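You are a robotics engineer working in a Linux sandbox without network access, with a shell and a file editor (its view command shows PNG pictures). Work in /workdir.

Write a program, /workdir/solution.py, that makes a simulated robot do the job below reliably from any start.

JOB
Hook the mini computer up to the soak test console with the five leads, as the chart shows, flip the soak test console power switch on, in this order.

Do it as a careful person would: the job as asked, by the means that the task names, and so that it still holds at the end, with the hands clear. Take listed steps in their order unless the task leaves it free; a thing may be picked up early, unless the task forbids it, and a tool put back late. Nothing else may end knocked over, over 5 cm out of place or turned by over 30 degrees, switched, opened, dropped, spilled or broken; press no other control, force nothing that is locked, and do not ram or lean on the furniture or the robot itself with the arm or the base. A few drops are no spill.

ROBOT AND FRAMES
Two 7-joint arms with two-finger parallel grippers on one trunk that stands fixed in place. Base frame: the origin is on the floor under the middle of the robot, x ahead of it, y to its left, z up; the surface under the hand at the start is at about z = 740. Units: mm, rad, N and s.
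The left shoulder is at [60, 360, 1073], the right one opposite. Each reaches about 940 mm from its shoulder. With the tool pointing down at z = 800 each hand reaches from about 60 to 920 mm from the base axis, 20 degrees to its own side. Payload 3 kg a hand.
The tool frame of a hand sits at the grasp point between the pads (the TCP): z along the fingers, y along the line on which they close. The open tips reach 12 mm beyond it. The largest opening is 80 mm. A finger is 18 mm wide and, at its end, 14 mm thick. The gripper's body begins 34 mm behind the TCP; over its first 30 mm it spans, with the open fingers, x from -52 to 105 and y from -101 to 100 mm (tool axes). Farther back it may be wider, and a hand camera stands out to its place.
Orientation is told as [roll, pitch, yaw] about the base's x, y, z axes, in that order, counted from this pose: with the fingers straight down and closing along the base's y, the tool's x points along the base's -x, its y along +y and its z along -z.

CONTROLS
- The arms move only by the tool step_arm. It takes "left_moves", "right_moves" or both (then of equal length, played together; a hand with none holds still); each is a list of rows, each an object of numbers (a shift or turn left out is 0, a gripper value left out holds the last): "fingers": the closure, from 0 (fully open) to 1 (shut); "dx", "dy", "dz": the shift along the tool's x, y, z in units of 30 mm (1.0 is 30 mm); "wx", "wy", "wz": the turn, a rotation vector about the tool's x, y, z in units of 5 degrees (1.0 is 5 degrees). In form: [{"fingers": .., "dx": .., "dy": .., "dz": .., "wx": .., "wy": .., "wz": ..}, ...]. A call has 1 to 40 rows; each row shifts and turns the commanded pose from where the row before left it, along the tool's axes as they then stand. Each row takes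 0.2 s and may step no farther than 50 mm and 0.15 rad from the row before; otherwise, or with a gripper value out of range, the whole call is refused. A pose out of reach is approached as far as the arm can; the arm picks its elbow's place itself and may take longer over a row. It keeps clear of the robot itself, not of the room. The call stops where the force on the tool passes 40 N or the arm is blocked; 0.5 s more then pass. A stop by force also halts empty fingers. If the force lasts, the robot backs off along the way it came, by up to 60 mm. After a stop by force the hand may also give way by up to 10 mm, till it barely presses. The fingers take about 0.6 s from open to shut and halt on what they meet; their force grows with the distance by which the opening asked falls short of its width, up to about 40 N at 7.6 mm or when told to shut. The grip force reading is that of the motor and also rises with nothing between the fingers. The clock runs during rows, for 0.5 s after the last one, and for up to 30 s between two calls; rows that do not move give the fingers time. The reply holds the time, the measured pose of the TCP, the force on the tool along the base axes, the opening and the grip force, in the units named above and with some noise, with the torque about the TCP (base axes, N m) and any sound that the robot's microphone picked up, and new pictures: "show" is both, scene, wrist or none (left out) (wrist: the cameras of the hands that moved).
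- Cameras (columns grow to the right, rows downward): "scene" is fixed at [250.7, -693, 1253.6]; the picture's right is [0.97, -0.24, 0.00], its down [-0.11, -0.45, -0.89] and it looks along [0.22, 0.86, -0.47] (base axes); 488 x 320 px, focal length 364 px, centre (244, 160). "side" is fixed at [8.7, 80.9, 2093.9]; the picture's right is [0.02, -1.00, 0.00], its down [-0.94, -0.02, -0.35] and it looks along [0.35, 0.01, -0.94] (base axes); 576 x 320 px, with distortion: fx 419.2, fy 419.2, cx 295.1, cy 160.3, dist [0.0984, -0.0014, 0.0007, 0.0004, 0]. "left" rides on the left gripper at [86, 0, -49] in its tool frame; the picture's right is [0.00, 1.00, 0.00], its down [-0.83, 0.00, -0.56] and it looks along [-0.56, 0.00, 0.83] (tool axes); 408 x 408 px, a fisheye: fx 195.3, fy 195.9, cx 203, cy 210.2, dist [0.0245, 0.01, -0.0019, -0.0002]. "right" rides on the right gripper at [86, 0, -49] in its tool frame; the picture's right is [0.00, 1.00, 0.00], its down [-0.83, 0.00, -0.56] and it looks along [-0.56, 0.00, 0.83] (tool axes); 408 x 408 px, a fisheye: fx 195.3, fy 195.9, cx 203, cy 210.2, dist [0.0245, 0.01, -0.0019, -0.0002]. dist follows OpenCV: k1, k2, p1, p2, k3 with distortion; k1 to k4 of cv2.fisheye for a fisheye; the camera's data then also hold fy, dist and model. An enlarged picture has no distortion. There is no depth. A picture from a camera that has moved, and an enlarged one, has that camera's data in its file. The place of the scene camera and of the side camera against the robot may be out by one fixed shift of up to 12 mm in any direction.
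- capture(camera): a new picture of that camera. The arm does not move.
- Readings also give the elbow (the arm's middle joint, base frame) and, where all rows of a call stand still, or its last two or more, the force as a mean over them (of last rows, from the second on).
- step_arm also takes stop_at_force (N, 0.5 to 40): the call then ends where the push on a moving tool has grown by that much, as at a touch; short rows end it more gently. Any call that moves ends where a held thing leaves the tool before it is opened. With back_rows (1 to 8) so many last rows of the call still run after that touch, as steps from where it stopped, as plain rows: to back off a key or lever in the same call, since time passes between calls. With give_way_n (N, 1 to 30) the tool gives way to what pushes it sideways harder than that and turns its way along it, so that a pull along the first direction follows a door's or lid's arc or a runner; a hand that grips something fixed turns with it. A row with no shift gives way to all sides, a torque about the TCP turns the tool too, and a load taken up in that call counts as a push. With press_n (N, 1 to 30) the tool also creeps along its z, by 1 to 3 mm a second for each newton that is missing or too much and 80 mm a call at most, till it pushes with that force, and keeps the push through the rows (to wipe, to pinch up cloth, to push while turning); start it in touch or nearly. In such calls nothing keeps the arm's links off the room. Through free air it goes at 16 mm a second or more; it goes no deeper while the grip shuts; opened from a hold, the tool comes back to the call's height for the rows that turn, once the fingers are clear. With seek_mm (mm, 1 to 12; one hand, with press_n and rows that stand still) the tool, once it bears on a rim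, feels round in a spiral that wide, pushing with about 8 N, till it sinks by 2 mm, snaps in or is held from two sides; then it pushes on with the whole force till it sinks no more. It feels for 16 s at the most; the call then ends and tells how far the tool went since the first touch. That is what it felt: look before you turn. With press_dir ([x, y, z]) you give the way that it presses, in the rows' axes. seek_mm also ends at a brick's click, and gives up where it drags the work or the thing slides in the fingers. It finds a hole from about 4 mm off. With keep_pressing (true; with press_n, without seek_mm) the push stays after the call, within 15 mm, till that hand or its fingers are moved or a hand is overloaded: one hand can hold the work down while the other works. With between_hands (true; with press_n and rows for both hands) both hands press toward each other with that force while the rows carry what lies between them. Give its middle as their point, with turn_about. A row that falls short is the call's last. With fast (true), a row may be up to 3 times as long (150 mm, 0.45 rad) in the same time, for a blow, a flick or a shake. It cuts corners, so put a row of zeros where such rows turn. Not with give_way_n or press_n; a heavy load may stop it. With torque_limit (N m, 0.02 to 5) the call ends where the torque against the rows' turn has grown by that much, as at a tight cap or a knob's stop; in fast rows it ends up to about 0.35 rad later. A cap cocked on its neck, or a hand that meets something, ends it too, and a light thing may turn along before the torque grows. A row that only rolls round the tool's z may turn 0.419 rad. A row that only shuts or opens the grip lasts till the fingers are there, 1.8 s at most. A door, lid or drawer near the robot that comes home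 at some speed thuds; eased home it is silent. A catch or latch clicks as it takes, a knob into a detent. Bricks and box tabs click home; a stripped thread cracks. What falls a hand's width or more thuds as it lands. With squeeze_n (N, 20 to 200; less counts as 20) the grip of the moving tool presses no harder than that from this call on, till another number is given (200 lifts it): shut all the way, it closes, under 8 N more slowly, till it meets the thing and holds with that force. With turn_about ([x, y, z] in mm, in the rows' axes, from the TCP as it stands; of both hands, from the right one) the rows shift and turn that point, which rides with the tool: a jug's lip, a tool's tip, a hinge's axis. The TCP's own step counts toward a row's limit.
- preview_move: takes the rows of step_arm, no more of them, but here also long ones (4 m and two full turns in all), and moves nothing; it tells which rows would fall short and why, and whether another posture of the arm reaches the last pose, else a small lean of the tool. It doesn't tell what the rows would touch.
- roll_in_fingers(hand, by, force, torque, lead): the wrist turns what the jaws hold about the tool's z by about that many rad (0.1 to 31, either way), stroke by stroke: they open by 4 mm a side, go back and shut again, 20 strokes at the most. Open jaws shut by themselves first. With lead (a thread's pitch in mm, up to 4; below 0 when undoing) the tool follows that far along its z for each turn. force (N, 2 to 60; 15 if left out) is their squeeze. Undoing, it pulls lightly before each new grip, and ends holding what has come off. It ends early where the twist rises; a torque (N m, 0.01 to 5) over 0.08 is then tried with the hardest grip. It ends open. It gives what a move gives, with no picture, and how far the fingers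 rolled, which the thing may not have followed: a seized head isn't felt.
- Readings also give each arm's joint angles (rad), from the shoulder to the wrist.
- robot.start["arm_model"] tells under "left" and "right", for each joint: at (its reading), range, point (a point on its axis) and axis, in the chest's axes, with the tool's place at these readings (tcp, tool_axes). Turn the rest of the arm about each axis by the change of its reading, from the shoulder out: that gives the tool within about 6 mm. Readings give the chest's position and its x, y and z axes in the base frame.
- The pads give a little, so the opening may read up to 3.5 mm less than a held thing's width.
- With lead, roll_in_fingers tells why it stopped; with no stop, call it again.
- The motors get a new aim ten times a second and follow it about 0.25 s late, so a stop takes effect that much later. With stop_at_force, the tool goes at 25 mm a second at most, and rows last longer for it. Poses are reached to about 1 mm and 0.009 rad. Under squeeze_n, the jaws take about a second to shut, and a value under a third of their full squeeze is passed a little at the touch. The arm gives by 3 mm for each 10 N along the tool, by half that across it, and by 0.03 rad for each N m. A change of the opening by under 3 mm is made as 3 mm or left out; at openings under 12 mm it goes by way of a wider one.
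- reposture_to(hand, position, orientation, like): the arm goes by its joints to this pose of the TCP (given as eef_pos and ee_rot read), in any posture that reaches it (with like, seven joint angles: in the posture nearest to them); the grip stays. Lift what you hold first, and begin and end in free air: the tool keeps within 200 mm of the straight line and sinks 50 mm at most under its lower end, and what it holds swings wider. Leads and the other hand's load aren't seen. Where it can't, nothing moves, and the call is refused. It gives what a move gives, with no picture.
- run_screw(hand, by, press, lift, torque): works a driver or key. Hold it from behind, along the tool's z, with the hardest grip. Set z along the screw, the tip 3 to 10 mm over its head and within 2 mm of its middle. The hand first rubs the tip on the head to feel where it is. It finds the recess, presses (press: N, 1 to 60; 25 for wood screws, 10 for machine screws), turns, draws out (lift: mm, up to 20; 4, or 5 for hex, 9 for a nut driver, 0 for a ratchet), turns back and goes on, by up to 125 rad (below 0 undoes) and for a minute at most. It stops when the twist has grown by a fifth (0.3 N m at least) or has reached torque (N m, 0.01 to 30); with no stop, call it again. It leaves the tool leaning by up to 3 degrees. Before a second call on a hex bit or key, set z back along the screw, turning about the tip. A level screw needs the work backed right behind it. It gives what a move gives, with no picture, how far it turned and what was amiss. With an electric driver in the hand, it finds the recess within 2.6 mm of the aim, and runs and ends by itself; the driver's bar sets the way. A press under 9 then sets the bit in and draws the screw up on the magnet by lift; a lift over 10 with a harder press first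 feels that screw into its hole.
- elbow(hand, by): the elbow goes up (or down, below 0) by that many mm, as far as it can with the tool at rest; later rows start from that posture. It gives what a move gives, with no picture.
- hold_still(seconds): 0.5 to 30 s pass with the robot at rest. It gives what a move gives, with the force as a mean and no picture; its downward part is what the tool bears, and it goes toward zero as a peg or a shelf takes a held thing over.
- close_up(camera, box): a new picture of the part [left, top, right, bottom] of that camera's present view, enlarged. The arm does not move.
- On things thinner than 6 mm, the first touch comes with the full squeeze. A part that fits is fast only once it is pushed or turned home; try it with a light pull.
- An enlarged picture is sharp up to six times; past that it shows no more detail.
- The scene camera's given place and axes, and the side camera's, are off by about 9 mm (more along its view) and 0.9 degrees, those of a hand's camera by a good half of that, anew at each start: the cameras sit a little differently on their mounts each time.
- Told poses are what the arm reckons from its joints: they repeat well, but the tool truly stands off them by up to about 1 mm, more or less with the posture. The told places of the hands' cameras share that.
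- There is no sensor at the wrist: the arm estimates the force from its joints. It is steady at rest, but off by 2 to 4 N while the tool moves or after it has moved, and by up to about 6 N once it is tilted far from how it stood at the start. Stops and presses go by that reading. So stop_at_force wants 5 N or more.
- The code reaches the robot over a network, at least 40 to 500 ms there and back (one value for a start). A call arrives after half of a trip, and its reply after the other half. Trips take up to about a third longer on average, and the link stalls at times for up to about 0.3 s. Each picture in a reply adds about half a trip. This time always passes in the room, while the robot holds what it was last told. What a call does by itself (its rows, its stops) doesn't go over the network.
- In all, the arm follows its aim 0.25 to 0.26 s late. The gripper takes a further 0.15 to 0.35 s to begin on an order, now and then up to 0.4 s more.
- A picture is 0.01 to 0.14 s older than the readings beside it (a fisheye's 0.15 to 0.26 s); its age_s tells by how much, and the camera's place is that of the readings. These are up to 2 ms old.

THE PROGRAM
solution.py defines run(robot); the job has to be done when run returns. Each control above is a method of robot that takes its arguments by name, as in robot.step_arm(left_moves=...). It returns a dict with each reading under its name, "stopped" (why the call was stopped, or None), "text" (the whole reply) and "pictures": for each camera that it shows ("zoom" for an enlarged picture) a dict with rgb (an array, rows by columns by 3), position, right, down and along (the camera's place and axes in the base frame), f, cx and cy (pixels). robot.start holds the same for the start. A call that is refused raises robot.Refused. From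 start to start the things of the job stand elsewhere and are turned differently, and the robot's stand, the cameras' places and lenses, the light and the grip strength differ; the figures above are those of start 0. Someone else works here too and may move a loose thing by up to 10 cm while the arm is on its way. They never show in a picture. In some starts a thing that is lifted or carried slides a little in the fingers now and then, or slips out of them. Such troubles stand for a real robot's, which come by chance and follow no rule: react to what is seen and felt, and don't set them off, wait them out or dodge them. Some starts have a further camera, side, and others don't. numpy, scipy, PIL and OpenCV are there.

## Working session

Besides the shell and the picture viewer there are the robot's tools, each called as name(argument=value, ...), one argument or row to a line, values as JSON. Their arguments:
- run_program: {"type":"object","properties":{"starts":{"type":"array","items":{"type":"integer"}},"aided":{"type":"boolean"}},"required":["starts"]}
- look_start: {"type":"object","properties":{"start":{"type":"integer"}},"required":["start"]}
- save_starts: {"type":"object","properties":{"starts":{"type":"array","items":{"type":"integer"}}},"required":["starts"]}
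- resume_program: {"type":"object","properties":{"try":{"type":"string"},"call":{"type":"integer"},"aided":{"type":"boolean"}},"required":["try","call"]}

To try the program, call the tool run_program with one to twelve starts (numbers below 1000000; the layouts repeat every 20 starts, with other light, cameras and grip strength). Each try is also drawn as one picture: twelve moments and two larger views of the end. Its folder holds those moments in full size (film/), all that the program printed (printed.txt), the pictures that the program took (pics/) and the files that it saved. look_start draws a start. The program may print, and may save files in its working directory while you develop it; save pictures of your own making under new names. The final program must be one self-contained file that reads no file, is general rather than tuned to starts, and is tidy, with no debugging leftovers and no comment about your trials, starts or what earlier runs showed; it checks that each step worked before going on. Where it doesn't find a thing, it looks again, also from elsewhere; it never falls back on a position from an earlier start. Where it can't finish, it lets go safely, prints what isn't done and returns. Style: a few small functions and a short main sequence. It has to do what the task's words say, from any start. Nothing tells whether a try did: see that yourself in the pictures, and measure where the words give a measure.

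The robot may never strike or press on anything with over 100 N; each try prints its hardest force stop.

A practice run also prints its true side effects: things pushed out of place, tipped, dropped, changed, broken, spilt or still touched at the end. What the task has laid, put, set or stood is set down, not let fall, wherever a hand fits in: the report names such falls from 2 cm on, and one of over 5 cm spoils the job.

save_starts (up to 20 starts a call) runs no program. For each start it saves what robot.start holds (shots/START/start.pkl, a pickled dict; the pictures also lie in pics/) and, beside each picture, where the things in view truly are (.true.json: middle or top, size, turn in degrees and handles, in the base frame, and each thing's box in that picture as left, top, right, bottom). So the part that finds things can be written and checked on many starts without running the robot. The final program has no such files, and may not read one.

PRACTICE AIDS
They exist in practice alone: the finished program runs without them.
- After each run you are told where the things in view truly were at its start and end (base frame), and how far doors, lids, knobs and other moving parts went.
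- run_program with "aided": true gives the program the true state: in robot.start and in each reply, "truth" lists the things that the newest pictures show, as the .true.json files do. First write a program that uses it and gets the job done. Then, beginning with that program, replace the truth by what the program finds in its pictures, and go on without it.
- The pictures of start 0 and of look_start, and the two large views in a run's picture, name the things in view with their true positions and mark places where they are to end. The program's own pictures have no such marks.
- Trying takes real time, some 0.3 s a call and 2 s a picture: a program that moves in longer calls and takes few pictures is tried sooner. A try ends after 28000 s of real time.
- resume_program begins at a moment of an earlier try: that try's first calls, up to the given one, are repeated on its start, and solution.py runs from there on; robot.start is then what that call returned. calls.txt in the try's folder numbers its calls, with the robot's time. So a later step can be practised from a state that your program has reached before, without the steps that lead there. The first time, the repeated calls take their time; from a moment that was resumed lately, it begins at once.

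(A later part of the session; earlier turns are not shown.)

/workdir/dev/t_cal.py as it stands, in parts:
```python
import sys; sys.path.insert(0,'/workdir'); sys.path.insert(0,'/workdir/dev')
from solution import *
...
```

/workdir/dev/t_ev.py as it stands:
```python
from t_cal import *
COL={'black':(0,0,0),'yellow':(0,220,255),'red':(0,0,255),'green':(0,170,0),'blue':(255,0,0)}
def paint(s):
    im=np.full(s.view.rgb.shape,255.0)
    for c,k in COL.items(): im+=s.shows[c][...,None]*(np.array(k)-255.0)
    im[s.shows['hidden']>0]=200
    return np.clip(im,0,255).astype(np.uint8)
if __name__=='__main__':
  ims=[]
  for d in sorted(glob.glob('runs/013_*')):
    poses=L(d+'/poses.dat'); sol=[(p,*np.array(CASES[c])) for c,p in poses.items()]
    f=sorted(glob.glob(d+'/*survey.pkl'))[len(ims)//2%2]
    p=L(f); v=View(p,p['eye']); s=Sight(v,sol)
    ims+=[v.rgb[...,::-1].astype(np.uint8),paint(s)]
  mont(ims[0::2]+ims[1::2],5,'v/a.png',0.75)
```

```bash
cd /workdir; cat src/7_steps.py src/9_main.py
```

```text
# ---------------------------------------------------------------- steps

def look_closely(bench, colour):
    """Pose of a loose plug, from a close view by the hand above it."""
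    rough = bench.loose[colour]
    bench.arm.open_wide()
    view = bench.arm.look(place(rough, lattice([-60, 25], [-40, 40], [0])), 'hover_' + colour)
    pose, score = Sight(view, bench.boxes()).plugs(colour, (rough, (-35, -18), (5, 18)), rough[3])[0]
    log('  hover', colour, local(rough, pose[:3]), pose[3] - rough[3], score, 'truly', truly(view, colour, pose))  # dev
    pose[3] = rough[3] + (pose[3] - rough[3] + np.pi) % (2 * np.pi) - np.pi
    if score < 0.5 or abs(pose[3] - rough[3]) > 0.6:
        raise Trouble(f'the {colour} plug is not where it was seen')
    return pose


def lower(arm, stance, most):
    """Come down gently to a stance; something may stop the hand so far above it at most."""
    arm.slide(stance, step=2.5, stop_at_force=6)
    if arm.stance[2] - stance[2] > most:
        raise Trouble('the hand came down on something')


def take(bench, colour, grip, later):
    """Take a loose plug, with an arm that can go on through later stances; tell the grip that it got."""
    width, stance = PLUGS[colour].width, holding(colour, bench.loose[colour], grip)
    arm = bench.enlist(lookout(bench, stance), stance, *later)
    pose = look_closely(bench, colour)
    arm.grip(width + 7)
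    stance = holding(colour, pose, grip)
    if arm.slide(shifted(stance, up=15), step=5, stop_at_force=10):
        raise Trouble('the hand came down on something')
    lower(arm, stance, 5.5 - grip.height)
    grip = grip._replace(height=grip.height + arm.stance[2] - stance[2])
    held = arm.grip(0)
    log('  held', colour, grip, held - width)  # dev
    if not -4 < held - width < 1.5:
        raise Trouble(f'the fingers did not shut on the {colour} plug alone')
    return grip


def still_held(arm, colour):
    if arm.read('grip_width') < PLUGS[colour].width - 5:
        raise Trouble(f'the {colour} plug slipped out of the fingers')


def let_go(arm):
    """Set down what the hand may hold, and rise."""
    if arm.stance[2] < TABLE + 85:
        if arm.shut and arm.read('grip_width') > 5:
            arm.slide(np.r_[arm.stance[:2], min(TABLE + 12, arm.stance[2]), arm.stance[3:]], step=4, stop_at_force=6)
        if arm.shut:
            arm.grip(arm.read('grip_width') + 9)
        arm.slide(np.r_[arm.stance[:2], TABLE + 90, arm.stance[3:]])


def move(bench, case, colour, attempt, most_covered=1):
    """Draw a plug to a better place."""
    options, places = grips(bench, colour), spots(bench, case, colour)[:60]
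    places = places[covered(bench, colour, places, FIRM.back) <= most_covered] if len(places) else places
    for spot, grip in product(places[::12], options[attempt % 2:] + options[:attempt % 2]):
        start, end = (holding(colour, pose, grip) for pose in (bench.loose[colour], spot))
        if not bench.fits(colour, spot[None], grip)[0]:
            continue
        way = carry(bench, case, shifted(start, up=22), shifted(end, up=22))
        with suppress(NoWay):
            grip = take(bench, colour, grip, [*way, end])
            log('  to', local(bench.cases[case], spot[:3]), spot[3], grip)  # dev
            arm = bench.arm
            arm.travel(shifted(arm.stance, up=22), *way)
            still_held(arm, colour)
            arm.slide(holding(colour, spot, grip), step=4, stop_at_force=6)
            arm.grip(PLUGS[colour].width + 7)
            return let_go(arm)
    raise NoWay(f'there is no place for the {colour} plug')


def stage(bench, case, colour, attempt):
    """Draw a plug to where the table is bare round it."""
    move(bench, case, colour, attempt, 0.015)


def rake(bench, case, colour, attempt):
    """Draw a plug away from the cases with shut fingers."""
    options = rakes(bench, case, colour)
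    for stance, length, to_table in options[2 * attempt % max(len(options), 1):][:30]:
        out, high = -np.sign(length), TABLE + 125 - stance[2]
        above = np.r_[shifted(stance, 68 + 55 * out, 0, high)[:4], -0.3, 0]
        with suppress(NoWay):
            arm = bench.enlist(above, shifted(stance, up=high), stance, shifted(stance, -length))
            log('  rake', local(bench.cases[case], stance[:3]), stance[3:], length, to_table, bench.room([stance], 0))  # dev
            stance[:2] += (look_closely(bench, colour) - bench.loose[colour])[:2]
            arm.grip(0)
            arm.travel(shifted(stance, 9 * out, 0, high), shifted(stance, 9 * out, 0, 17))
            if arm.slide(shifted(stance, up=15), step=1.2, stop_at_force=5):
                arm.slide(shifted(arm.stance, out))
            lower(arm, np.r_[arm.stance[:2], stance[2] - 3 * to_table, stance[3:]], 3.5)
            arm.slide(shifted(arm.stance, up=0.6))
            arm.slide(shifted(arm.stance, -length), step=5, stop_at_force=15)
            arm.slide(shifted(arm.stance, -5 * out, 0, 14))
            return let_go(arm)
    raise NoWay(f'the fingers cannot get behind the {colour} plug')


def push(arm, length, force):
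    """Push straight ahead, slowly, till the push is so hard; tell whether a plug has snapped in."""
    arm.slide(shifted(arm.stance, length), step=1.1, stop_at_force=force)
    log('  pushed', force, local(arm.aim[:4], arm.read('eef_pos')), arm.read('contact_force'), arm.sounds)  # dev
    return arm.heard('snap')


def push_home(arm, colour):
    """Push a plug into the socket before it, feeling for the hole if it does not go in; tell whether it did."""
    arm.sounds.clear()
    if push(arm, 42, 20):
        return True
    still_held(arm, colour)
    arm.slide(shifted(arm.stance, -2))
    arm.seek()
    return arm.heard('snap') or push(arm, 20, 36)


def plug_in(bench, case, colour, attempt):
    """Take a plug and push it into its socket."""
    plug, socket = PLUGS[colour], bench.socket(colour, case)
    if not bench.fits(colour, bench.loose[colour][None], FIRM)[0]:
        raise NoWay(f'there is no room for a firm grip on the {colour} plug')
    roll = roll_for(bench, case, colour)
    home = holding(colour, socket, FIRM, roll)
    start = holding(colour, np.r_[bench.loose[colour][:2], SOCKET_HEIGHT, bench.loose[colour][3]], FIRM)
    way = carry(bench, case, start, shifted(home, -plug.tip - 32))
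    grip = take(bench, colour, FIRM, [start, *way, home, shifted(home, up=40)])
    arm = bench.arm
    arm.travel(np.r_[arm.stance[:2], home[2], arm.stance[3:]], *way)
    still_held(arm, colour)
    view = arm.look(arm.stance[:3] + lattice([-65, 15], [-22, 22], [0, 12]) @ tool_axes(arm.stance).T, 'held_' + colour)
    seen, score = fit_panel(view, bench.cases[case], 10, [SOCKETS[case][CHART[colour][case]]])
    aside = local(bench.cases[case], seen[:3])[1]
    log('  socket', local(bench.cases[case], seen[:3]), score, 'in hand', truly(view, colour, shifted(arm.stance[:4], *-holding(colour, np.zeros(4), grip, roll)[:3])), 'roll', roll)  # dev
    if score < 0.3:
        raise Trouble(f'the socket for the {colour} plug is not seen')
    arm.aim = holding(colour, socket, grip, roll)  # dev
    arm.slide(shifted(holding(colour, socket, grip, roll), -plug.tip - 4, aside), step=5, stop_at_force=10)
    if not push_home(arm, colour):
        arm.slide(shifted(arm.stance, -50), step=5)
        raise Trouble(f'the {colour} plug did not go into the {case}')
    bench.seated.add((colour, case))
    arm.slide(shifted(arm.stance, 0.15 * min(arm.read('contact_force')[0], 0)))
    arm.grip(arm.read('grip_width') + 5)
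    arm.slide(shifted(arm.stance, 0, -30 * np.sin(roll), 30), step=5)
    arm.travel(shifted(arm.stance, -15, 0, 35))


def advance(bench, case, tried):
    """Do the most urgent step that there is a way for."""
    for step, colour in choices(bench, case, tried):
        log('STEP', step.__name__, colour, case, tried[step, colour], bench.arm.reply['time'])  # dev
        tried[step, colour] += 1
        with suppress(NoWay):
            return step(bench, case, colour, tried[step, colour] - 1)
    raise Trouble(f'no way is found to plug the {bench.waiting(case)[0]} lead into the {case}')


def hook_up(bench, case):
    """Plug all five leads into a case; tell whether there was anything to do."""
    tried = Counter()
    for _ in range(60):
        try:
            survey(bench, case)
            if not bench.waiting(case):
                return bool(tried)
            advance(bench, case, tried)
            bench.shunned = None
        except Trouble as trouble:
            log('TROUBLE', trouble)  # dev
            bench.setbacks += 1
            if bench.setbacks > PATIENCE:
                raise
            let_go(bench.arm)
            bench.shunned = bench.arm
    raise Trouble(f'the leads would not all go into the {case}')


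PATIENCE = 10


def rocker(arm, pose):
    """Points that cover the red rocker as the hand sees it, in the console's frame."""
    top = place(pose, SWITCH)
    arm.open_wide()
    view = arm.look(top + lattice([-35, 35], [-35, 35], [0]), 'switch')
    rgb, points = plan_of(view, top[2], top[:2] - 35, top[:2] + 35, 3)
    red = local(pose, points[np.nan_to_num(redness(rgb)) > 0.5])
    log('SWITCH', len(red), len(red) and np.percentile(red, 99, axis=0), arm.sounds, [(t['now'], local(pose, t['pivot'])) for t in view.truth or [] if 'switch' in t['name']])  # dev
    if len(red) < 2000:
        raise Trouble('the rocker is not seen')
    return red


def switch_on(bench):
    """Press the rocker's raised far edge down, and see that its top has tipped away from the camera."""
    pose = bench.cases['console']
    top = place(pose, SWITCH)
    above = poking(top + [0, 0, 60], pose[3], 0.25)
    arm = bench.enlist(above, *[poking(top + [20, 0, up], pose[3], -0.25) for up in (40, 0)])
    off = rocker(arm, pose)
    for force, beyond in (12, 8), (24, 4), (38, 11):
        edge = [np.percentile(off[:, 0], 99) + beyond, np.median(off[:, 1]), SWITCH[2]]
        stance = poking(place(pose, edge), pose[3], -0.25)
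        arm.grip(0)
        arm.travel(shifted(stance, up=40), shifted(stance, up=10))
        arm.sounds.clear()
        arm.slide(shifted(stance, up=-14), step=1, stop_at_force=force)
        arm.travel(shifted(arm.stance, up=30), above)
        if len(rocker(arm, pose)) < (0.96 if arm.heard('click') else 0.9) * len(off):
            return
    raise Trouble('the rocker did not go over')


def run(robot):
    bench = Bench(robot)
    try:
        for arm, case in zip(bench.arms, ORDER):
            calibrate(bench, arm, case)
        find_panel(bench, 'console')
        hook_up(bench, 'computer')
        while hook_up(bench, 'console') and hook_up(bench, 'computer'):
            pass
        switch_on(bench)
    except Trouble as trouble:
        missing = [f'the {colour} lead is not in the {case}' for case in ORDER for colour in bench.waiting(case)]
        print(f'Stopped, as {trouble}. Not done:', ', '.join(missing + ['the console is not switched on']))
    except Exception:  # dev
        import traceback  # dev
        log('TROUBLE CRASH', traceback.format_exc())  # dev
        print('CRASH')  # dev
    for leave in let_go, lambda arm: arm.park(bench.obstacles()):
        with suppress(Trouble):
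            leave(bench.arm)
    log('END', bench.arm.reply['time'])  # dev
```

```bash
cd /workdir; cat dev/sm.py; cat dev/lg.sh; cat dev/t_show.py; ls runs | tail -30; nproc; free -g | head -2; df -h /workdir | tail -1
```

```text
# sm.py runprefix : one line of steps per try + anomalies
import sys,glob,re,numpy as np
def nums(s): return [float(x) for x in re.findall(r'-?\d+\.?\d*(?:e-?\d+)?',s)]
for d in sorted(glob.glob(f'/workdir/runs/{sys.argv[1]}*')):
    out=[];pic=0;notes=[]
    for l in open(d+'/log.txt'):
        l=re.sub(' +',' ',l).replace('np.float64','').strip(); w=l.split()
        if not w: continue
        if w[0]=='pic': pic=w[1]
        elif w[0]=='STEP': out.append(('|' if w[3]=='console' and not any('|' in o for o in out) else '')+w[1][0].upper()+w[2][:3])
        elif w[0]=='TROUBLE': out.append('!'); notes.append(f'{pic}:{l[8:110]}')
        elif w[0]=='REFUSED': notes.append(f'{pic}:refused')
        elif w[0]=='SEEK': out.append('~')
        elif w[0]=='END': out.append('END '+w[1])
        elif w[0]=='EYE' and nums(l)[-1]<0.5: notes.append(l)
        elif w[0]=='PANEL' and (nums(l)[-1]<0.45 or int(pic)>5 and max(map(abs,nums(l)[4:7]))>28): notes.append(f'{pic}:panel {nums(l)[4:]}')
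        elif w[0]=='seated' and sum(nums(l))<0.6: notes.append(f'{pic}:{l}')
        elif w[0]=='hover':
            n=nums(l)
            if n[4]<0.5 or len(n)>8 and (abs(n[5])>4 or abs(n[6])>4 or abs(n[8])>0.12): notes.append(f'{pic}:{l}')
        elif w[0]=='seen':
            n=nums(l)
            if n[3]<0.45 or len(n)>15 and (np.hypot(*n[12:14])>10 or abs(n[15])>0.3): notes.append(f'{pic}:seen {w[1]} {n[:4]} {n[12:14]}')
        elif w[0]=='socket':
            n=nums(l)
            if n[3]<0.5 or len(n)>6 and (abs(n[4])>4 or abs(n[6])>2): notes.append(f'{pic}:{l}')
        elif w[0]=='SWITCH': out.append('sw')
        if w[0] in 'lr' and ('pop' in l or 'thud' in l): notes.append(f'{pic}:'+l[l.index('[\'heard'):])
    print(d.split('/')[-1],' '.join(out))
    for n in notes[:int(sys.argv[2]) if len(sys.argv)>2 else 12]: print('    ',n[:130])
R=${1:-$(ls -d /workdir/runs/* | tail -1)}; grep -v '^    [lr] \|^  way\|^  swing\|^  offer\|^  seen\|^  seated\|^  spot' $R/log.txt | sed 's/  */ /g; s/\[ /[/g; s/ \]/]/g; s/np.float64//g' | awk '/^ pic/{p=$2; next} {print p":"$0}' | cut -c1-${2:-200}
from t_plug import *
import re
# t_show.py rundir cols scale n n n ...  (n+ = evidence)
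d=sorted(glob.glob(f'runs/{sys.argv[1]}*'))[0]; ims=[];lab=[]
def cases_at(d,n):
    poses={}
    for l in open(d+'/log.txt'):
        w=l.split()
        if w[:1]==['pic'] and int(w[1])>n: break
        if w[:1]==['PANEL']:
            v=[float(x) for x in re.findall(r'-?\d+\.?\d*(?:e-?\d+)?',l.replace('float64',''))]
            if v[7]>0.25: poses[w[1]]=np.array(v[:4])
    return poses
if __name__=='__main__':
  for n in sys.argv[4:]:
    k=int(n.strip('+')); f=glob.glob(f"{d}/{k:03d}_*.pkl")[0]; p=L(f); v=View(p,p['eye'])
    ims.append(paint(Sight(v,[(q,*np.array(CASES[c])) for c,q in cases_at(d,k).items()])) if '+' in n else v.rgb[...,::-1].astype(np.uint8)); lab.append(f.split('/')[-1][:-4])
  mont(ims,int(sys.argv[2]),'v/a.png',float(sys.argv[3]),lab)
019_start8
020_start8
021_start8
022_start8
023_start8
024_start8
025_start13
025_start18
025_start4
026_start14
026_start2
026_start4
027_start12
027_start13
027_start18
027_start2
027_start6
027_start7
028_start20
028_start21
028_start23
028_start25
028_start29
028_start30
028_start31
028_start32
028_start35
028_start37
028_start39
028_start47
2
               total        used        free      shared  buff/cache   available
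Mem:               3           0           3           0           0           3
/dev/vda        252G  3.5G   78G   5% /
```

```bash
cd /workdir; python dev/sm.py 028 0
```

```text
028_start20 Rbla Mred Ryel Sgre Pgre Syel Pyel ~ Sblu Pblu Sbla Pbla Sred Pred |Mred Rbla Pbla Sred Pred Pyel Myel Pyel ~ Sblu Pblu Sgre Pgre sw sw END 841.3
028_start21 Mred Ryel Sgre Pgre Syel Pyel ~ Sblu Pblu Pbla Mbla Pbla ~ Pred |Ryel ! Ryel Mred Rbla Sbla Pbla Sred Pred ~ Syel Pyel Sblu Pblu Sgre Pgre sw sw END 976.7
028_start23 Mgre Mred Ryel Rbla Sgre Pgre ! Sgre Pgre ~ Syel Pyel Sblu Pblu Sbla Pbla ~ Sred Pred |Rred Mred Rbla Sbla Pbla ~ Sred Pred Syel Pyel Sblu Pblu Sgre Pgre sw sw END 1379.8
028_start25 Mgre Rred Ryel Sgre Pgre ~ Syel Pyel Sblu Pblu ~ ! Rblu ! Rblu ! Rblu ! Rblu ! Rblu ! Rblu Pblu ~ Pbla Mbla Pbla Mbla Pbla Sred Pred ~ |Rbla Rbla Rbla Rbla Rbla Rbla ! Rbla Ryel Rblu Sbla Rblu Pbla ~ Rblu Sred Rblu Pred Syel Pyel Rblu ! Rblu ! Rblu ! Rblu ! END 1339.7
028_start29 Mgre Ryel Rbla Rbla ! Rbla Sgre Pgre ~ Syel Pyel ~ Sblu Pblu Pbla ~ Sred Pred |Mgre Ryel Mblu Rbla Sbla Pbla ~ Sred Pred Syel Pyel Sblu Pblu Sgre Pgre ~ sw sw END 1118.0
028_start30 Mred Rgre Ryel Pgre ~ ! Sgre Sgre ! Pgre Mgre ! Sgre ! Pgre Mgre ! Sgre ! Pgre Mgre ! Sgre ! Pgre Mgre Sgre ! Pgre ! Sgre ! END 642.2
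028_start31 Ryel Rred Myel Rbla Mblu Rbla Sgre Pgre ~ Syel Pyel ~ Sblu Pblu Sbla Pbla Sred Pred ~ ! Rred Rred ! Pred Mred Pred ~ |Mgre Mblu Ryel Rbla Sbla Pbla ~ Sred Pred Mred Sred Pred Mred Sred Pred Pyel Sblu Pblu Sgre Pgre ~ sw sw END 1252.8
028_start32 Mred Ryel Rbla Sgre ! Pgre ! Sgre ! Pgre Syel Pyel ~ Sblu Pblu Pbla ~ Pred |Mgre Ryel Sbla ! Pbla ~ Sred Pred ~ Pyel ~ Sblu Pblu Sgre ! Pgre sw sw END 1184.3
028_start35 Ryel Sgre Pgre Syel Pyel ~ Sblu Pblu Pbla Mbla Pbla ~ Pred |Mred Rbla Pbla Rgre ! Rgre ! Rgre ! Rgre ! Rbla ! Rbla Rbla ! Rbla ! Rbla ! Rbla ! Rbla ! Rbla ! END 833.6
028_start37 Mred Ryel Myel Rbla Pgre ~ Syel Pyel ! ! ! ! ! ! ! ! ! ! ! END 629.0
028_start39 Ryel Rbla Mred Sgre Pgre Pyel Sblu Pblu Pbla Sred Pred |Mgre Mred Ryel Myel Rbla Sbla Pbla Sred Pred Pyel Myel Pyel Sblu Pblu Sgre Pgre sw END 839.7
028_start47 Rred Mred Rbla Ryel ! Ryel Pgre Syel Pyel ~ Sblu Pblu Sbla Pbla Pred |Rred Mred Rbla Ryel ! Ryel Ryel Sbla Pbla ~ Sred Pred ~ Pyel Sblu Pblu Sgre Pgre ~ sw sw END 1333.6
```

```bash
cd /workdir; bash dev/lg.sh runs/028_start37 150 | head -70; python dev/t_show.py 028_start37 4 0.8 5 7 8 9 10 11 12 13 14 15 16 17 18 19 20 21 2>&1 | tail -3; ls runs/028_start37 | head -60 | tr '\n' ' '
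```

```text
1:EYE left [-4.15 -7.67 2.12] 0.64322877
2:EYE right [-6.66 2.89 1.26] 0.56553704
3: fit z 782.48
3:PANEL console [478.19 35.78 782. 0.05] moved [-9.81 -15.22 0.] 0.62795055 left
4: fit z 782.52
4:PANEL computer [482.32 324.65 782. -0.06] moved [-6.62 -3.17 0.] 0.5825244 left
5:STEP move red computer 0 31.3
6: hover red [1.97 0.33 0.] 0.03 0.92 truly [0.22 -1.97 0. -0.02]
6: held red Grip(back=17, height=(4.0), tilt=0) -1.6
6: to [-187.67 -28. -36.] 1.82 Grip(back=17, height=(4.0), tilt=0)
7: fit z 781.2
7:PANEL computer [479.78 325.25 782. -0.06] moved [-2.57 0.44 0.] 0.4564474 right
8:STEP rake yellow computer 0 74.3
8: rake [-50.57 -148.51 -23.65] [-0.06 0.25 0.] 50.0 False 12.13
9: hover yellow [1.63 -2.01 0.] -0.02 1.06 truly [-0.2 -1.6 0.5 -0.01]
10: fit z 780.54
10:PANEL computer [480.66 325.25 782. -0.06] moved [0.88 0.06 0.] 0.45870414 right
11:STEP move yellow computer 0 104.0
12: hover yellow [-0.51 -1.76 0.] 0.04 0.99 truly [0.78 -0.94 -0.5 0.01]
12: held yellow Grip(back=17, height=(4.0), tilt=0) -1.0
12: to [-142.67 4. -35.5] 1.63 Grip(back=17, height=(4.0), tilt=0)
13: fit z 781.16
13:PANEL computer [479.8 325.14 782. -0.06] moved [-0.85 -0.16 0.] 0.45497957 right
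14:STEP rake black computer 0 137.4
14: rake [-23.55 -75.18 -22.87] [-0.06 0.42 0.] 75.0 False 6.5
15: hover black [0.28 -2.64 0.] 0.03 0.92 truly [0.09 -1.41 -0.5 -0.01]
16: fit z 781.12
16:PANEL computer [479.95 325.03 782. -0.06] moved [0.15 -0.1 0.] 0.4559715 right
17: covered green [0.]
17:STEP plug_in green computer 0 168.4
18: hover green [0.13 -4.86 0.] -0.01 0.79 truly [-1.27 1.29 0.5 0.]
18: held green Grip(back=20.5, height=(1.5), tilt=0.21) -1.5
19: fit z 780.3
19: socket [7.86 0.19 0.] 0.81564415 in hand [-1.59 -0.08 0. 0.01] roll -0.15
19: pushed 20 [22.78 -2.22 -0.5] [-9.6 -4.8 -4.] []
19: SEEK [9.26 -4.98 -0.5] .1, 1073.0] chest axes: [[1.0, 0.0, 0.0], [0.0, 1.0, 0.0], [0.0, 0.0, 1.0]] stopped in row 3 (left hand): it sank and bears
19: pushed 36 [32.34 -4.52 -0.5] [-1.4 -1.2 0.9] ['heard: snap']
20: fit z 782.14
20:PANEL computer [491.36 319.18 782. 0.03] moved [11.76 -5.11 0.] 0.5782014 left
23: covered yellow [0.05]
23:STEP stage yellow computer 0 250.6
24: hover yellow [-1.03 -2.19 0.] -0.01 1.0 truly [1.4 0.92 -0.5 -0.01]
24: held yellow Grip(back=17, height=(4.0), tilt=0) -1.0
24: to [-147.67 20. -35.5] 1.45 Grip(back=17, height=(4.0), tilt=0)
25: fit z 782.48
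25:PANEL computer [491.23 319. 782. 0.03] moved [-0.13 -0.19 0.] 0.57013845 left
28: covered yellow [0.03]
28:STEP plug_in yellow computer 0 296.3
29: hover yellow [-1.26 0.23 0.] -0.01 0.98 truly [2.22 -1.39 -0.5 0.]
29: held yellow Grip(back=20.5, height=(1.5), tilt=0.21) -1.0
30: fit z 780.42
30: socket [10.46 0.2 0.] 0.7879257 in hand [1.08 0.72 0. 0.] roll -0.0
30: pushed 20 [-0.5 0.58 0.19] [0.1 1.4 -0.5] ['heard: snap']
31: fit z 781.86
31:PANEL computer [489.5 320.02 782. 0.02] moved [-1.7 1.08 0.] 0.47792557 right
34:TROUBLE no way is found to plug the blue lead into the computer
35: fit z 781.86
35:PANEL computer [489.13 320.33 782. 0.02] moved [-0.36 0.32 0.] 0.4779218 right
38:TROUBLE no way is found to plug the blue lead into the computer
39: fit z 783.1
39:PANEL computer [491.67 319.35 782. 0.03] moved [2.52 -1.04 0.] 0.57879263 left
42:TROUBLE no way is found to plug the blue lead into the computer
43: fit z 781.91
43:PANEL computer [489.3 320.16 782. 0.02] moved [-2.35 0.88 0.] 0.47836274 right
46:TROUBLE no way is found to plug the blue lead into the computer
47: fit z 783.07
47:PANEL computer [491.19 319.53 782. 0.03] moved [1.87 -0.68 0.] 0.58165735 left
50:TROUBLE no way is found to plug the blue lead into the computer
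51: fit z 781.94
51:PANEL computer [489.1 320.07 782. 0.02] moved [-2.07 0.6 0.] 0.47952932 right
001_left_pads.pkl 002_right_pads.pkl 003_left_panel.pkl 004_left_panel.pkl 005_left_survey.pkl 006_right_hover_red.pkl 007_right_panel.pkl 008_right_survey.pkl 009_right_hover_yellow.pkl 010_right_panel.pkl 011_right_survey.pkl 012_right_hover_yellow.pkl 013_right_panel.pkl 014_right_survey.pkl 015_right_hover_black.pkl 016_right_panel.pkl 017_right_survey.pkl 018_left_hover_green.pkl 019_left_held_green.pkl 020_left_panel.pkl 021_left_survey.pkl 022_left_survey.pkl 023_left_survey.pkl 024_left_hover_yellow.pkl 025_left_panel.pkl 026_left_survey.pkl 027_left_survey.pkl 028_left_survey.pkl 029_right_hover_yellow.pkl 030_right_held_yellow.pkl 031_right_panel.pkl 032_right_survey.pkl 033_left_survey.pkl 034_left_survey.pkl 035_right_panel.pkl 036_right_survey.pkl 037_left_survey.pkl 038_right_survey.pkl 039_left_panel.pkl 040_left_survey.pkl 041_left_survey.pkl 042_left_survey.pkl 043_right_panel.pkl 044_right_survey.pkl 045_left_survey.pkl 046_right_survey.pkl 047_left_panel.pkl 048_left_survey.pkl 049_left_survey.pkl 050_left_survey.pkl 051_right_panel.pkl 052_right_survey.pkl 053_left_survey.pkl 054_right_survey.pkl 055_left_panel.pkl 056_left_survey.pkl 057_left_survey.pkl 058_left_survey.pkl 059_right_panel.pkl 060_right_survey.pkl 
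```

```bash
cd /workdir; python dev/t_show.py 028_start37 3 1.1 5 8 11 14 17 21; grep -n "thud" runs/028_start37/log.txt | cut -c1-260 | sed 's/  */ /g'; grep -A14 "pic 18 " runs/028_start37/log.txt | sed 's/  */ /g' | cut -c1-150
```

```text
230: l repo 203.9 [367.9 137.1 791.2] [-0.15 -0.21 -0.03] F [ 0. -0.3 0.1] w 9.5 q [ 1.94 0.56 -0.99 2.66 1.84 0.37 -0.79] ['heard: thud, thud']
 pic 18 hover_green
 hover green [ 0.13 -4.86 0. ] -0.01 0.79 truly [-1.27 1.29 0.5 0. ]
 l step 191.0 [381.8 418.9 816.9] [ 0. -0.21 1.31] F [0.5 0.1 0.1] w 18.4 q [ 1.68 0.87 -1.31 2.83 1.48 0.63 0.32] 
 l step 193.8 [386.7 417.2 770. ] [-0. -0.21 1.31] F [-0.4 -1.1 0.7] w 18.4 q [ 1.51 0.94 -1.09 2.75 1.68 0.6 0.21] 
 l step 195.8 [386.3 417.5 755.1] [-0. -0.21 1.31] F [-1.4 -0.2 0.4] w 18.4 q [ 1.47 0.98 -1.03 2.72 1.74 0.61 0.18] 
 l step 197.2 [386.3 417.3 755.1] [ 0. -0.21 1.31] F [-1.3 -0.3 0.6] w 9.5 q [ 1.47 0.98 -1.03 2.72 1.74 0.61 0.18] 
 held green Grip(back=20.5, height=np.float64(1.5), tilt=0.21) -1.5
 l repo 198.5 [385.7 417.2 791.7] [ 0. -0.21 1.31] F [ 0.7 -0.2 -0.1] w 9.5 q [ 1.55 0.84 -1.16 2.79 1.56 0.55 0.26] 
 l repo 199.8 [381.2 347.1 791.5] [-0.04 -0.21 0.97] F [ 0.1 -0.1 1.6] w 9.5 q [ 1.71 0.71 -1.12 2.81 1.68 0.42 0. ] 
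 l repo 201.3 [376.6 277. 791.4] [-0.07 -0.21 0.64] F [-0.3 -0.2 -0.2] w 9.5 q [ 1.83 0.63 -1.07 2.79 1.79 0.35 -0.28] 
 l repo 202.6 [372.7 206.7 791.7] [-0.11 -0.2 0.3 ] F [-0.1 -0.4 0.9] w 9.5 q [ 1.91 0.58 -1.04 2.74 1.85 0.34 -0.56] 
 l repo 203.9 [367.9 137.1 791.2] [-0.15 -0.21 -0.03] F [ 0. -0.3 0.1] w 9.5 q [ 1.94 0.56 -0.99 2.66 1.84 0.37 -0.79] ['heard: thud, thud']
 l repo 205.2 [401. 135. 791.9] [-0.15 -0.21 -0.03] F [-2.2 0.1 0.7] w 9.5 q [ 1.81 0.57 -0.95 2.6 1.76 0.38 -0.77] 
 l hold 206.5 [400.8 135.1 791.8] [-0.15 -0.21 -0.03] F [-2.1 0.1 0.6] w 9.5 q [ 1.81 0.57 -0.95 2.6 1.76 0.38 -0.77] 
 pic 19 held_green
```

View /workdir/v/a.png

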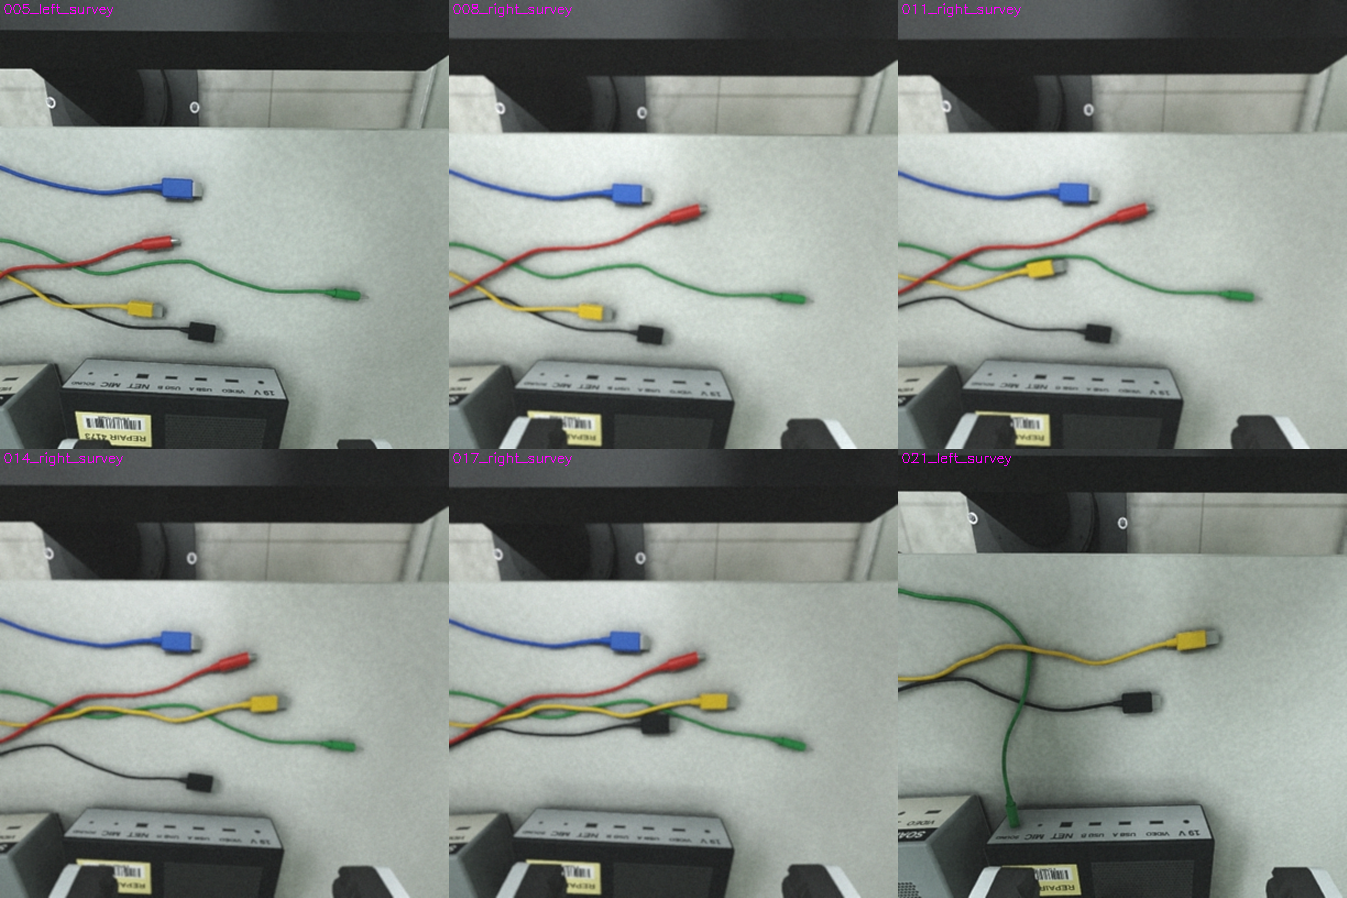

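```bash
cd /workdir; bash dev/lg.sh runs/028_start25 170 | grep -v "fit z\|PANEL" | sed -n '20,200p' | grep -v "hover.*truly \[-\?[0-2]\.[0-9]* -\?[0-2]" | head -90
```

```text
18: hover green [4.72 1.52 0.] 0.01 0.78 truly [-3.81 -0.12 -0.5 0.01]
18: held green Grip(back=20.5, height=(1.5), tilt=0.21) -1.5
19: socket [11.33 2.05 0.] 0.6904026 in hand [-4.53 -0.27 0. 0.] roll -0.0
19: pushed 20 [10.91 -1.6 0.19] [4.9 0.7 -1.9] []
19: SEEK [19.05 -6.33 -0.31] chest axes: [[1.0, 0.0, 0.0], [0.0, 1.0, 0.0], [0.0, 0.0, 1.0]] heard: snap stopped in row 3 (left hand): it sank and bears again, or is held
21: covered yellow [0.13]
21:STEP stage yellow computer 0 187.2
22: held yellow Grip(back=17, height=(4.0), tilt=0) -0.9
22: to [-177.69 -84. -35.5] 1.87 Grip(back=17, height=(4.0), tilt=0)
24: covered yellow [0.07]
24:STEP plug_in yellow computer 0 218.7
25: held yellow Grip(back=20.5, height=(1.5), tilt=0.21) -0.9
26: socket [5.38 1.89 0.] 0.7385127 in hand [-1.93 0.27 0. -0.] roll -0.0
26: pushed 20 [2.12 2.31 0.29] [-1. -0.5 0.4] ['heard: snap']
28: covered blue [0.04]
28:STEP stage blue computer 0 262.0
29: held blue Grip(back=17, height=(4.0), tilt=0) -1.2
29: to [-202.69 36. -37.] 1.49 Grip(back=17, height=(4.0), tilt=0)
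31: covered blue [0.07]
31:STEP plug_in blue computer 0 300.2
32: hover blue [-2.42 -0.83 0.] -0.03 1.0 truly [3.81 1.37 0. 0.03]
32: held blue Grip(back=20.5, height=(1.5), tilt=0.21) -0.9
33: socket [3.86 1.26 0.] 0.6505768 in hand [2.69 1.41 -1. 0.02] roll -0.0
33: pushed 20 [-4.68 2.11 0.39] [-0.4 3. -0.5] []
33: SEEK [2.61 -0.49 4.99] the tool's z of: [1.396, -4.887] the right tool went since the first touch: [0.7, -1.4, 4.9] chest position: [-0.1, 0.0, 1073.1] chest axes: [[
33: pushed 36 [5.01 7.89 5.49] [-25.7 10.2 -7.4] []
33:TROUBLE the blue plug did not go into the computer
35:STEP rake blue computer 0 366.5
35: rake [-58.58 -131.5 -27.15] [0.02 0.25 0.] 70.67 True 8.39
36: hover blue [1.24 14.85 0.] 0.13 0.56 truly [-8.38 -2.92 38. -0.05]
36:TROUBLE the hand came down on something
38:STEP rake blue computer 1 401.3
38: rake [-20.39 -107.64 -26.15] [3.16 -0.5 0.] -57.5 True 3.64
39: hover blue [-0.65 5.32 0.] 0.04 0.73 truly [-5.99 0.85 25. -0.02]
39:TROUBLE the hand came down on something
41:STEP rake blue computer 2 436.1
41: rake [-57.6 -128.1 -27.15] [0.02 0.25 0.] 71.65 True 7.89
42: hover blue [0.6 10.17 0.] 0.06 0.79 truly [-7.27 -4.64 22. -0.05]
42:TROUBLE the hand came down on something
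44:STEP rake blue computer 3 467.2
44: rake [-64.81 -127.24 -28.16] [0.02 0.1 0.] 62.43 True 6.51
45: hover blue [2.43 9.3 0.] 0.1 0.77 truly [-7.18 -4.77 22. -0.12]
45:TROUBLE the hand came down on something
47:STEP rake blue computer 4 497.1
47: rake [-55.44 -119.8 -28.16] [0.02 0.1 0.] 71.8 True 3.77
48: hover blue [0.73 7.93 0.] -0.02 0.82 truly [-8.12 -4.15 22. 0.01]
48:TROUBLE the hand came down on something
50:STEP rake blue computer 5 527.6
50: rake [-71.79 -117.55 -28.16] [0.02 0.1 0.] 55.45 True 12.85
51: hover blue [-0.08 4.71 0.] 0.03 0.89 truly [-7.41 0.63 10. 0.14]
53: covered blue [0.]
53:STEP plug_in blue computer 1 554.1
54: held blue Grip(back=20.5, height=(1.5), tilt=0.21) -0.9
55: socket [5.98 1.1 0.] 0.6746295 in hand [-0.32 0.43 1. -0.] roll -0.0
55: pushed 20 [24.53 3.04 0.49] [-13.5 0.2 -0.2] []
55: SEEK [4.9 5.71 0.19] es: [[1.0, -0.0001, 0.0], [0.0001, 1.0, 0.0], [0.0, 0.0, 1.0]] heard: snap stopped in row 3 (right hand): it sank and bears again, or is held fro
57: covered black [0.]
57:STEP plug_in black computer 0 603.5
57:STEP move black computer 0 603.5
58: held black Grip(back=12, height=(4.0), tilt=-0.3) -1.1
58: to [-77.69 92. -36.5] 1.55 Grip(back=12, height=(4.0), tilt=-0.3)
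60: covered black [0.]
60:STEP plug_in black computer 1 642.4
60:STEP move black computer 1 642.4
61: held black Grip(back=12, height=(4.0), tilt=0) -0.8
61: to [-72.69 108. -36.5] 1.43 Grip(back=12, height=(4.0), tilt=0)
63: covered black [0.]
63:STEP plug_in black computer 2 671.6
64: held black Grip(back=20.5, height=(1.5), tilt=0.21) -0.8
65: socket [2.85 2.08 0.] 0.7574517 in hand [-0.9 0.32 0. 0.] roll -0.0
65: pushed 20 [1.29 2.28 -0.21] [-2. 1.8 -0.8] ['heard: snap']
67: covered red [0.05]
67:STEP stage red computer 0 709.1
68: held red Grip(back=17, height=(4.0), tilt=0) -1.6
68: to [-187.69 -12. -36.] 1.68 Grip(back=17, height=(4.0), tilt=0)
70: covered red [0.09]
70:STEP plug_in red computer 0 734.0
71: held red Grip(back=20.5, height=(1.5), tilt=0.21) -1.5
72: socket [6.97 2.05 0.] 0.67633843 in hand [-3.14 0.16 -1. 0.] roll -0.0
72: pushed 20 [-0.75 2.27 0.09] [1. 1.3 -0.6] []
72: SEEK [2.49 2.12 0.59] .1, 1073.1] chest axes: [[1.0, 0.0, 0.0], [0.0, 1.0, 0.0], [0.0, 0.0, 1.0]] stopped in row 3 (left hand): it sank and bears again, or is held fr
72: pushed 36 [9.24 3.62 -0.81] [-31.8 0.9 4.3] ['heard: snap']
75:STEP rake black console 0 790.1
75: rake [-112.07 -68.11 -28.16] [-0.05 0.1 0.] 35.0 True 64.64
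78:STEP rake black console 1 816.4
78: rake [-138.61 -76.96 -27.15] [-0.06 0.25 0.] 35.0 True 95.78
81:STEP rake black console 2 844.0
81: rake [-165.94 -77.48 -27.15] [-0.06 0.25 0.] 35.0 True 119.68
84:STEP rake black console 3 871.6
84: rake [-182.49 -56.04 -28.16] [-0.06 0.1 0.] 35.0 True 118.65
```

```bash
cd /workdir; python dev/t_show.py 028_start25 4 0.85 5 17 21 28 33 34 35 74 75 78 84 93; grep -A12 "pic 33 " runs/028_start25/log.txt | sed 's/  */ /g; s/ q \[.*\]\( stop\| \[.h\| *$\)/\1/' | cut -c1-190
```

```text
 pic 33 held_blue
 fit z 781.24
 socket [3.86 1.26 0. ] 0.6505768 in hand [ 2.69 1.41 -1. 0.02] roll -0.0
 r step 322.3 [556.1 221.7 792. ] [ 0. -0.21 0.07] F [ 0.9 1.5 -0.8] w 15.7 
 r step 325.9 [564.5 223.9 792.5] [ 0. -0.2 0.07] F [-0.4 3. -0.5] w 15.7 stopped in row 15 (right hand): the force on the tool changed by as much as was asked; the commanded pose now 
 pushed 20 [-4.68 2.11 0.39] [-0.4 3. -0.5] []
 r step 326.8 [564.3 223.9 792.2] [ 0. -0.21 0.07] F [ 7.7 6.5 -2.8] w 15.7 
 r step 344.0 [565.2 222.6 797.1] [-0.06 -0.19 0.09] F [-5.7 5.3 -9.3] w 15.8 
 SEEK [ 2.61 -0.49 4.99] the tool's z of: [1.396, -4.887] the right tool went since the first touch: [0.7, -1.4, 4.9] chest position: [-0.1, 0.0, 1073.1] chest axes: [[1.0, 0.0, 0.0], [0.0, 
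 r step 348.5 [573.8 230.3 797.6] [-0.06 -0.18 0.09] F [-25.7 10.2 -7.4] w 15.8 
 pushed 36 [5.01 7.89 5.49] [-25.7 10.2 -7.4] []
 r step 351.4 [543.4 216.9 798.9] [-0.06 -0.21 0.07] F [ 9.5 0.8 -8.8] w 15.8 
TROUBLE the blue plug did not go into the computer
```

View /workdir/v/a.png

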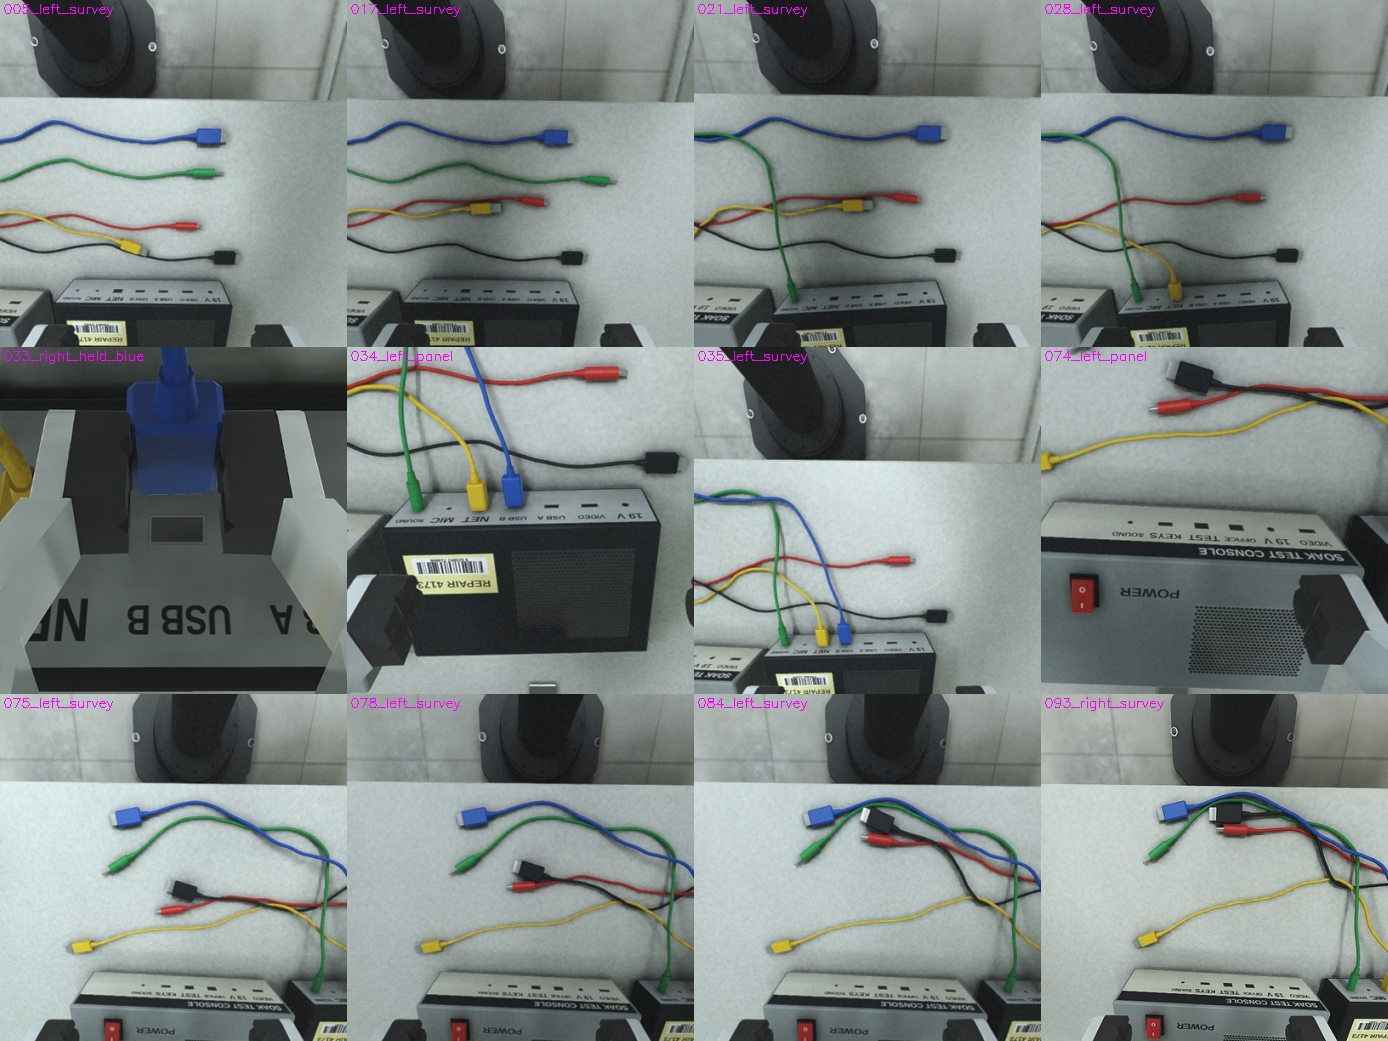

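```bash
cd /workdir; cat > dev/t_push.py <<'EOF'
import sys,glob,re,pickle,numpy as np
sys.path.insert(0,'/workdir/dev')
from t_plug import *
def nums(s): return [float(x) for x in re.findall(r'-?\d+\.?\d*(?:e-?\d+)?',s.replace('float64',''))]
if len(sys.argv)>2:
    p=L(glob.glob('runs/028_start25/033_*.pkl')[0])
    for t in p['truth']: print({k:(np.round(v,1).tolist() if not isinstance(v,(str,dict,bool,type(None))) and k!='handles' else v) for k,v in t.items()})
EOF
python dev/t_push.py 028 1 | cut -c1-330
```

```text
{'name': 'red power lead', 'centre': [469.0, 62.0, 742.0], 'corners': [[449.0, 276.0, 746.0], [449.0, 276.0, 746.0], [477.0, -151.0, 746.0], [477.0, -151.0, 746.0]], 'top_z': 746.0}
{'name': 'red power plug', 'centre': [449.0, 299.0, 746.0], 'size': [12.0, 12.0, 50.0], 'yaw': 0.0, 'tilt': 90, 'foot_top_z': [740.0, 752.0]}
{'name': 'red power plug', 'centre': [477.0, -174.0, 746.0], 'size': [12.0, 12.0, 50.0], 'yaw': 179.0, 'tilt': 90, 'foot_top_z': [740.0, 752.0]}
{'name': 'black video lead', 'centre': [517.0, 127.0, 743.0], 'corners': [[538.0, 340.0, 745.0], [460.0, -78.0, 745.0], [460.0, -78.0, 745.0], [538.0, 340.0, 745.0]], 'top_z': 746.0}
{'name': 'black video plug', 'centre': [538.0, 363.0, 745.0], 'size': [21.0, 11.0, 51.0], 'yaw': -1.0, 'tilt': 90, 'foot_top_z': [740.0, 751.0]}
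{'name': 'black video plug', 'centre': [449.0, -99.0, 745.0], 'size': [21.0, 11.0, 51.0], 'yaw': 152.0, 'tilt': 90, 'foot_top_z': [740.0, 751.0]}
{'name': 'blue usb lead', 'centre': [390.0, 80.0, 750.0], 'corners': [[490.0, 214.0, 777.0], [366.0, -120.0, 745.0], [366.0, -120.0, 745.0], [514.0, 219.0, 780.0]], 'top_z': 780.0}
{'name': 'blue usb plug', 'centre': [536.0, 221.0, 781.0], 'size': [17.0, 10.0, 49.0], 'yaw': -85.0, 'tilt': 92, 'foot_top_z': [775.0, 787.0]}
{'name': 'blue usb plug', 'centre': [367.0, -143.0, 745.0], 'size': [17.0, 10.0, 49.0], 'yaw': -177.0, 'tilt': 90, 'foot_top_z': [740.0, 750.0]}
{'name': 'yellow network lead', 'centre': [512.0, 0.0, 751.0], 'corners': [[535.0, 183.0, 778.0], [538.0, -212.0, 747.0], [538.0, -212.0, 747.0], [557.0, 191.0, 782.0]], 'top_z': 782.0}
{'name': 'yellow network plug', 'centre': [581.0, 192.0, 782.0], 'size': [15.0, 13.0, 51.0], 'yaw': -86.0, 'tilt': 90, 'foot_top_z': [775.0, 789.0]}
{'name': 'yellow network plug', 'centre': [541.0, -235.0, 746.0], 'size': [15.0, 13.0, 51.0], 'yaw': -171.0, 'tilt': 90, 'foot_top_z': [740.0, 753.0]}
{'name': 'green sound lead', 'centre': [418.0, 39.0, 751.0], 'corners': [[410.0, 123.0, 748.0], [369.0, -72.0, 742.0], [408.0, -138.0, 746.0], [560.0, 132.0, 782.0]], 'top_z': 782.0}
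{'name': 'green sound plug', 'centre': [584.0, 134.0, 782.0], 'size': [11.0, 11.0, 52.0], 'yaw': -86.0, 'tilt': 90, 'foot_top_z': [775.0, 788.0]}
{'name': 'green sound plug', 'centre': [420.0, -159.0, 746.0], 'size': [11.0, 11.0, 52.0], 'yaw': -151.0, 'tilt': 90, 'foot_top_z': [740.0, 751.0]}
{'name': 'soak test console power switch', 'centre': [620.0, -162.0, 839.0], 'handles': [[618.0, -162.0, 844.0]], 'moves': 'turns', 'axis': [0.0, 1.0, 0.0], 'pivot': [620.0, -162.0, 836.0], 'now': -0.0, 'shut_open': [0.0, 26.0]}
```

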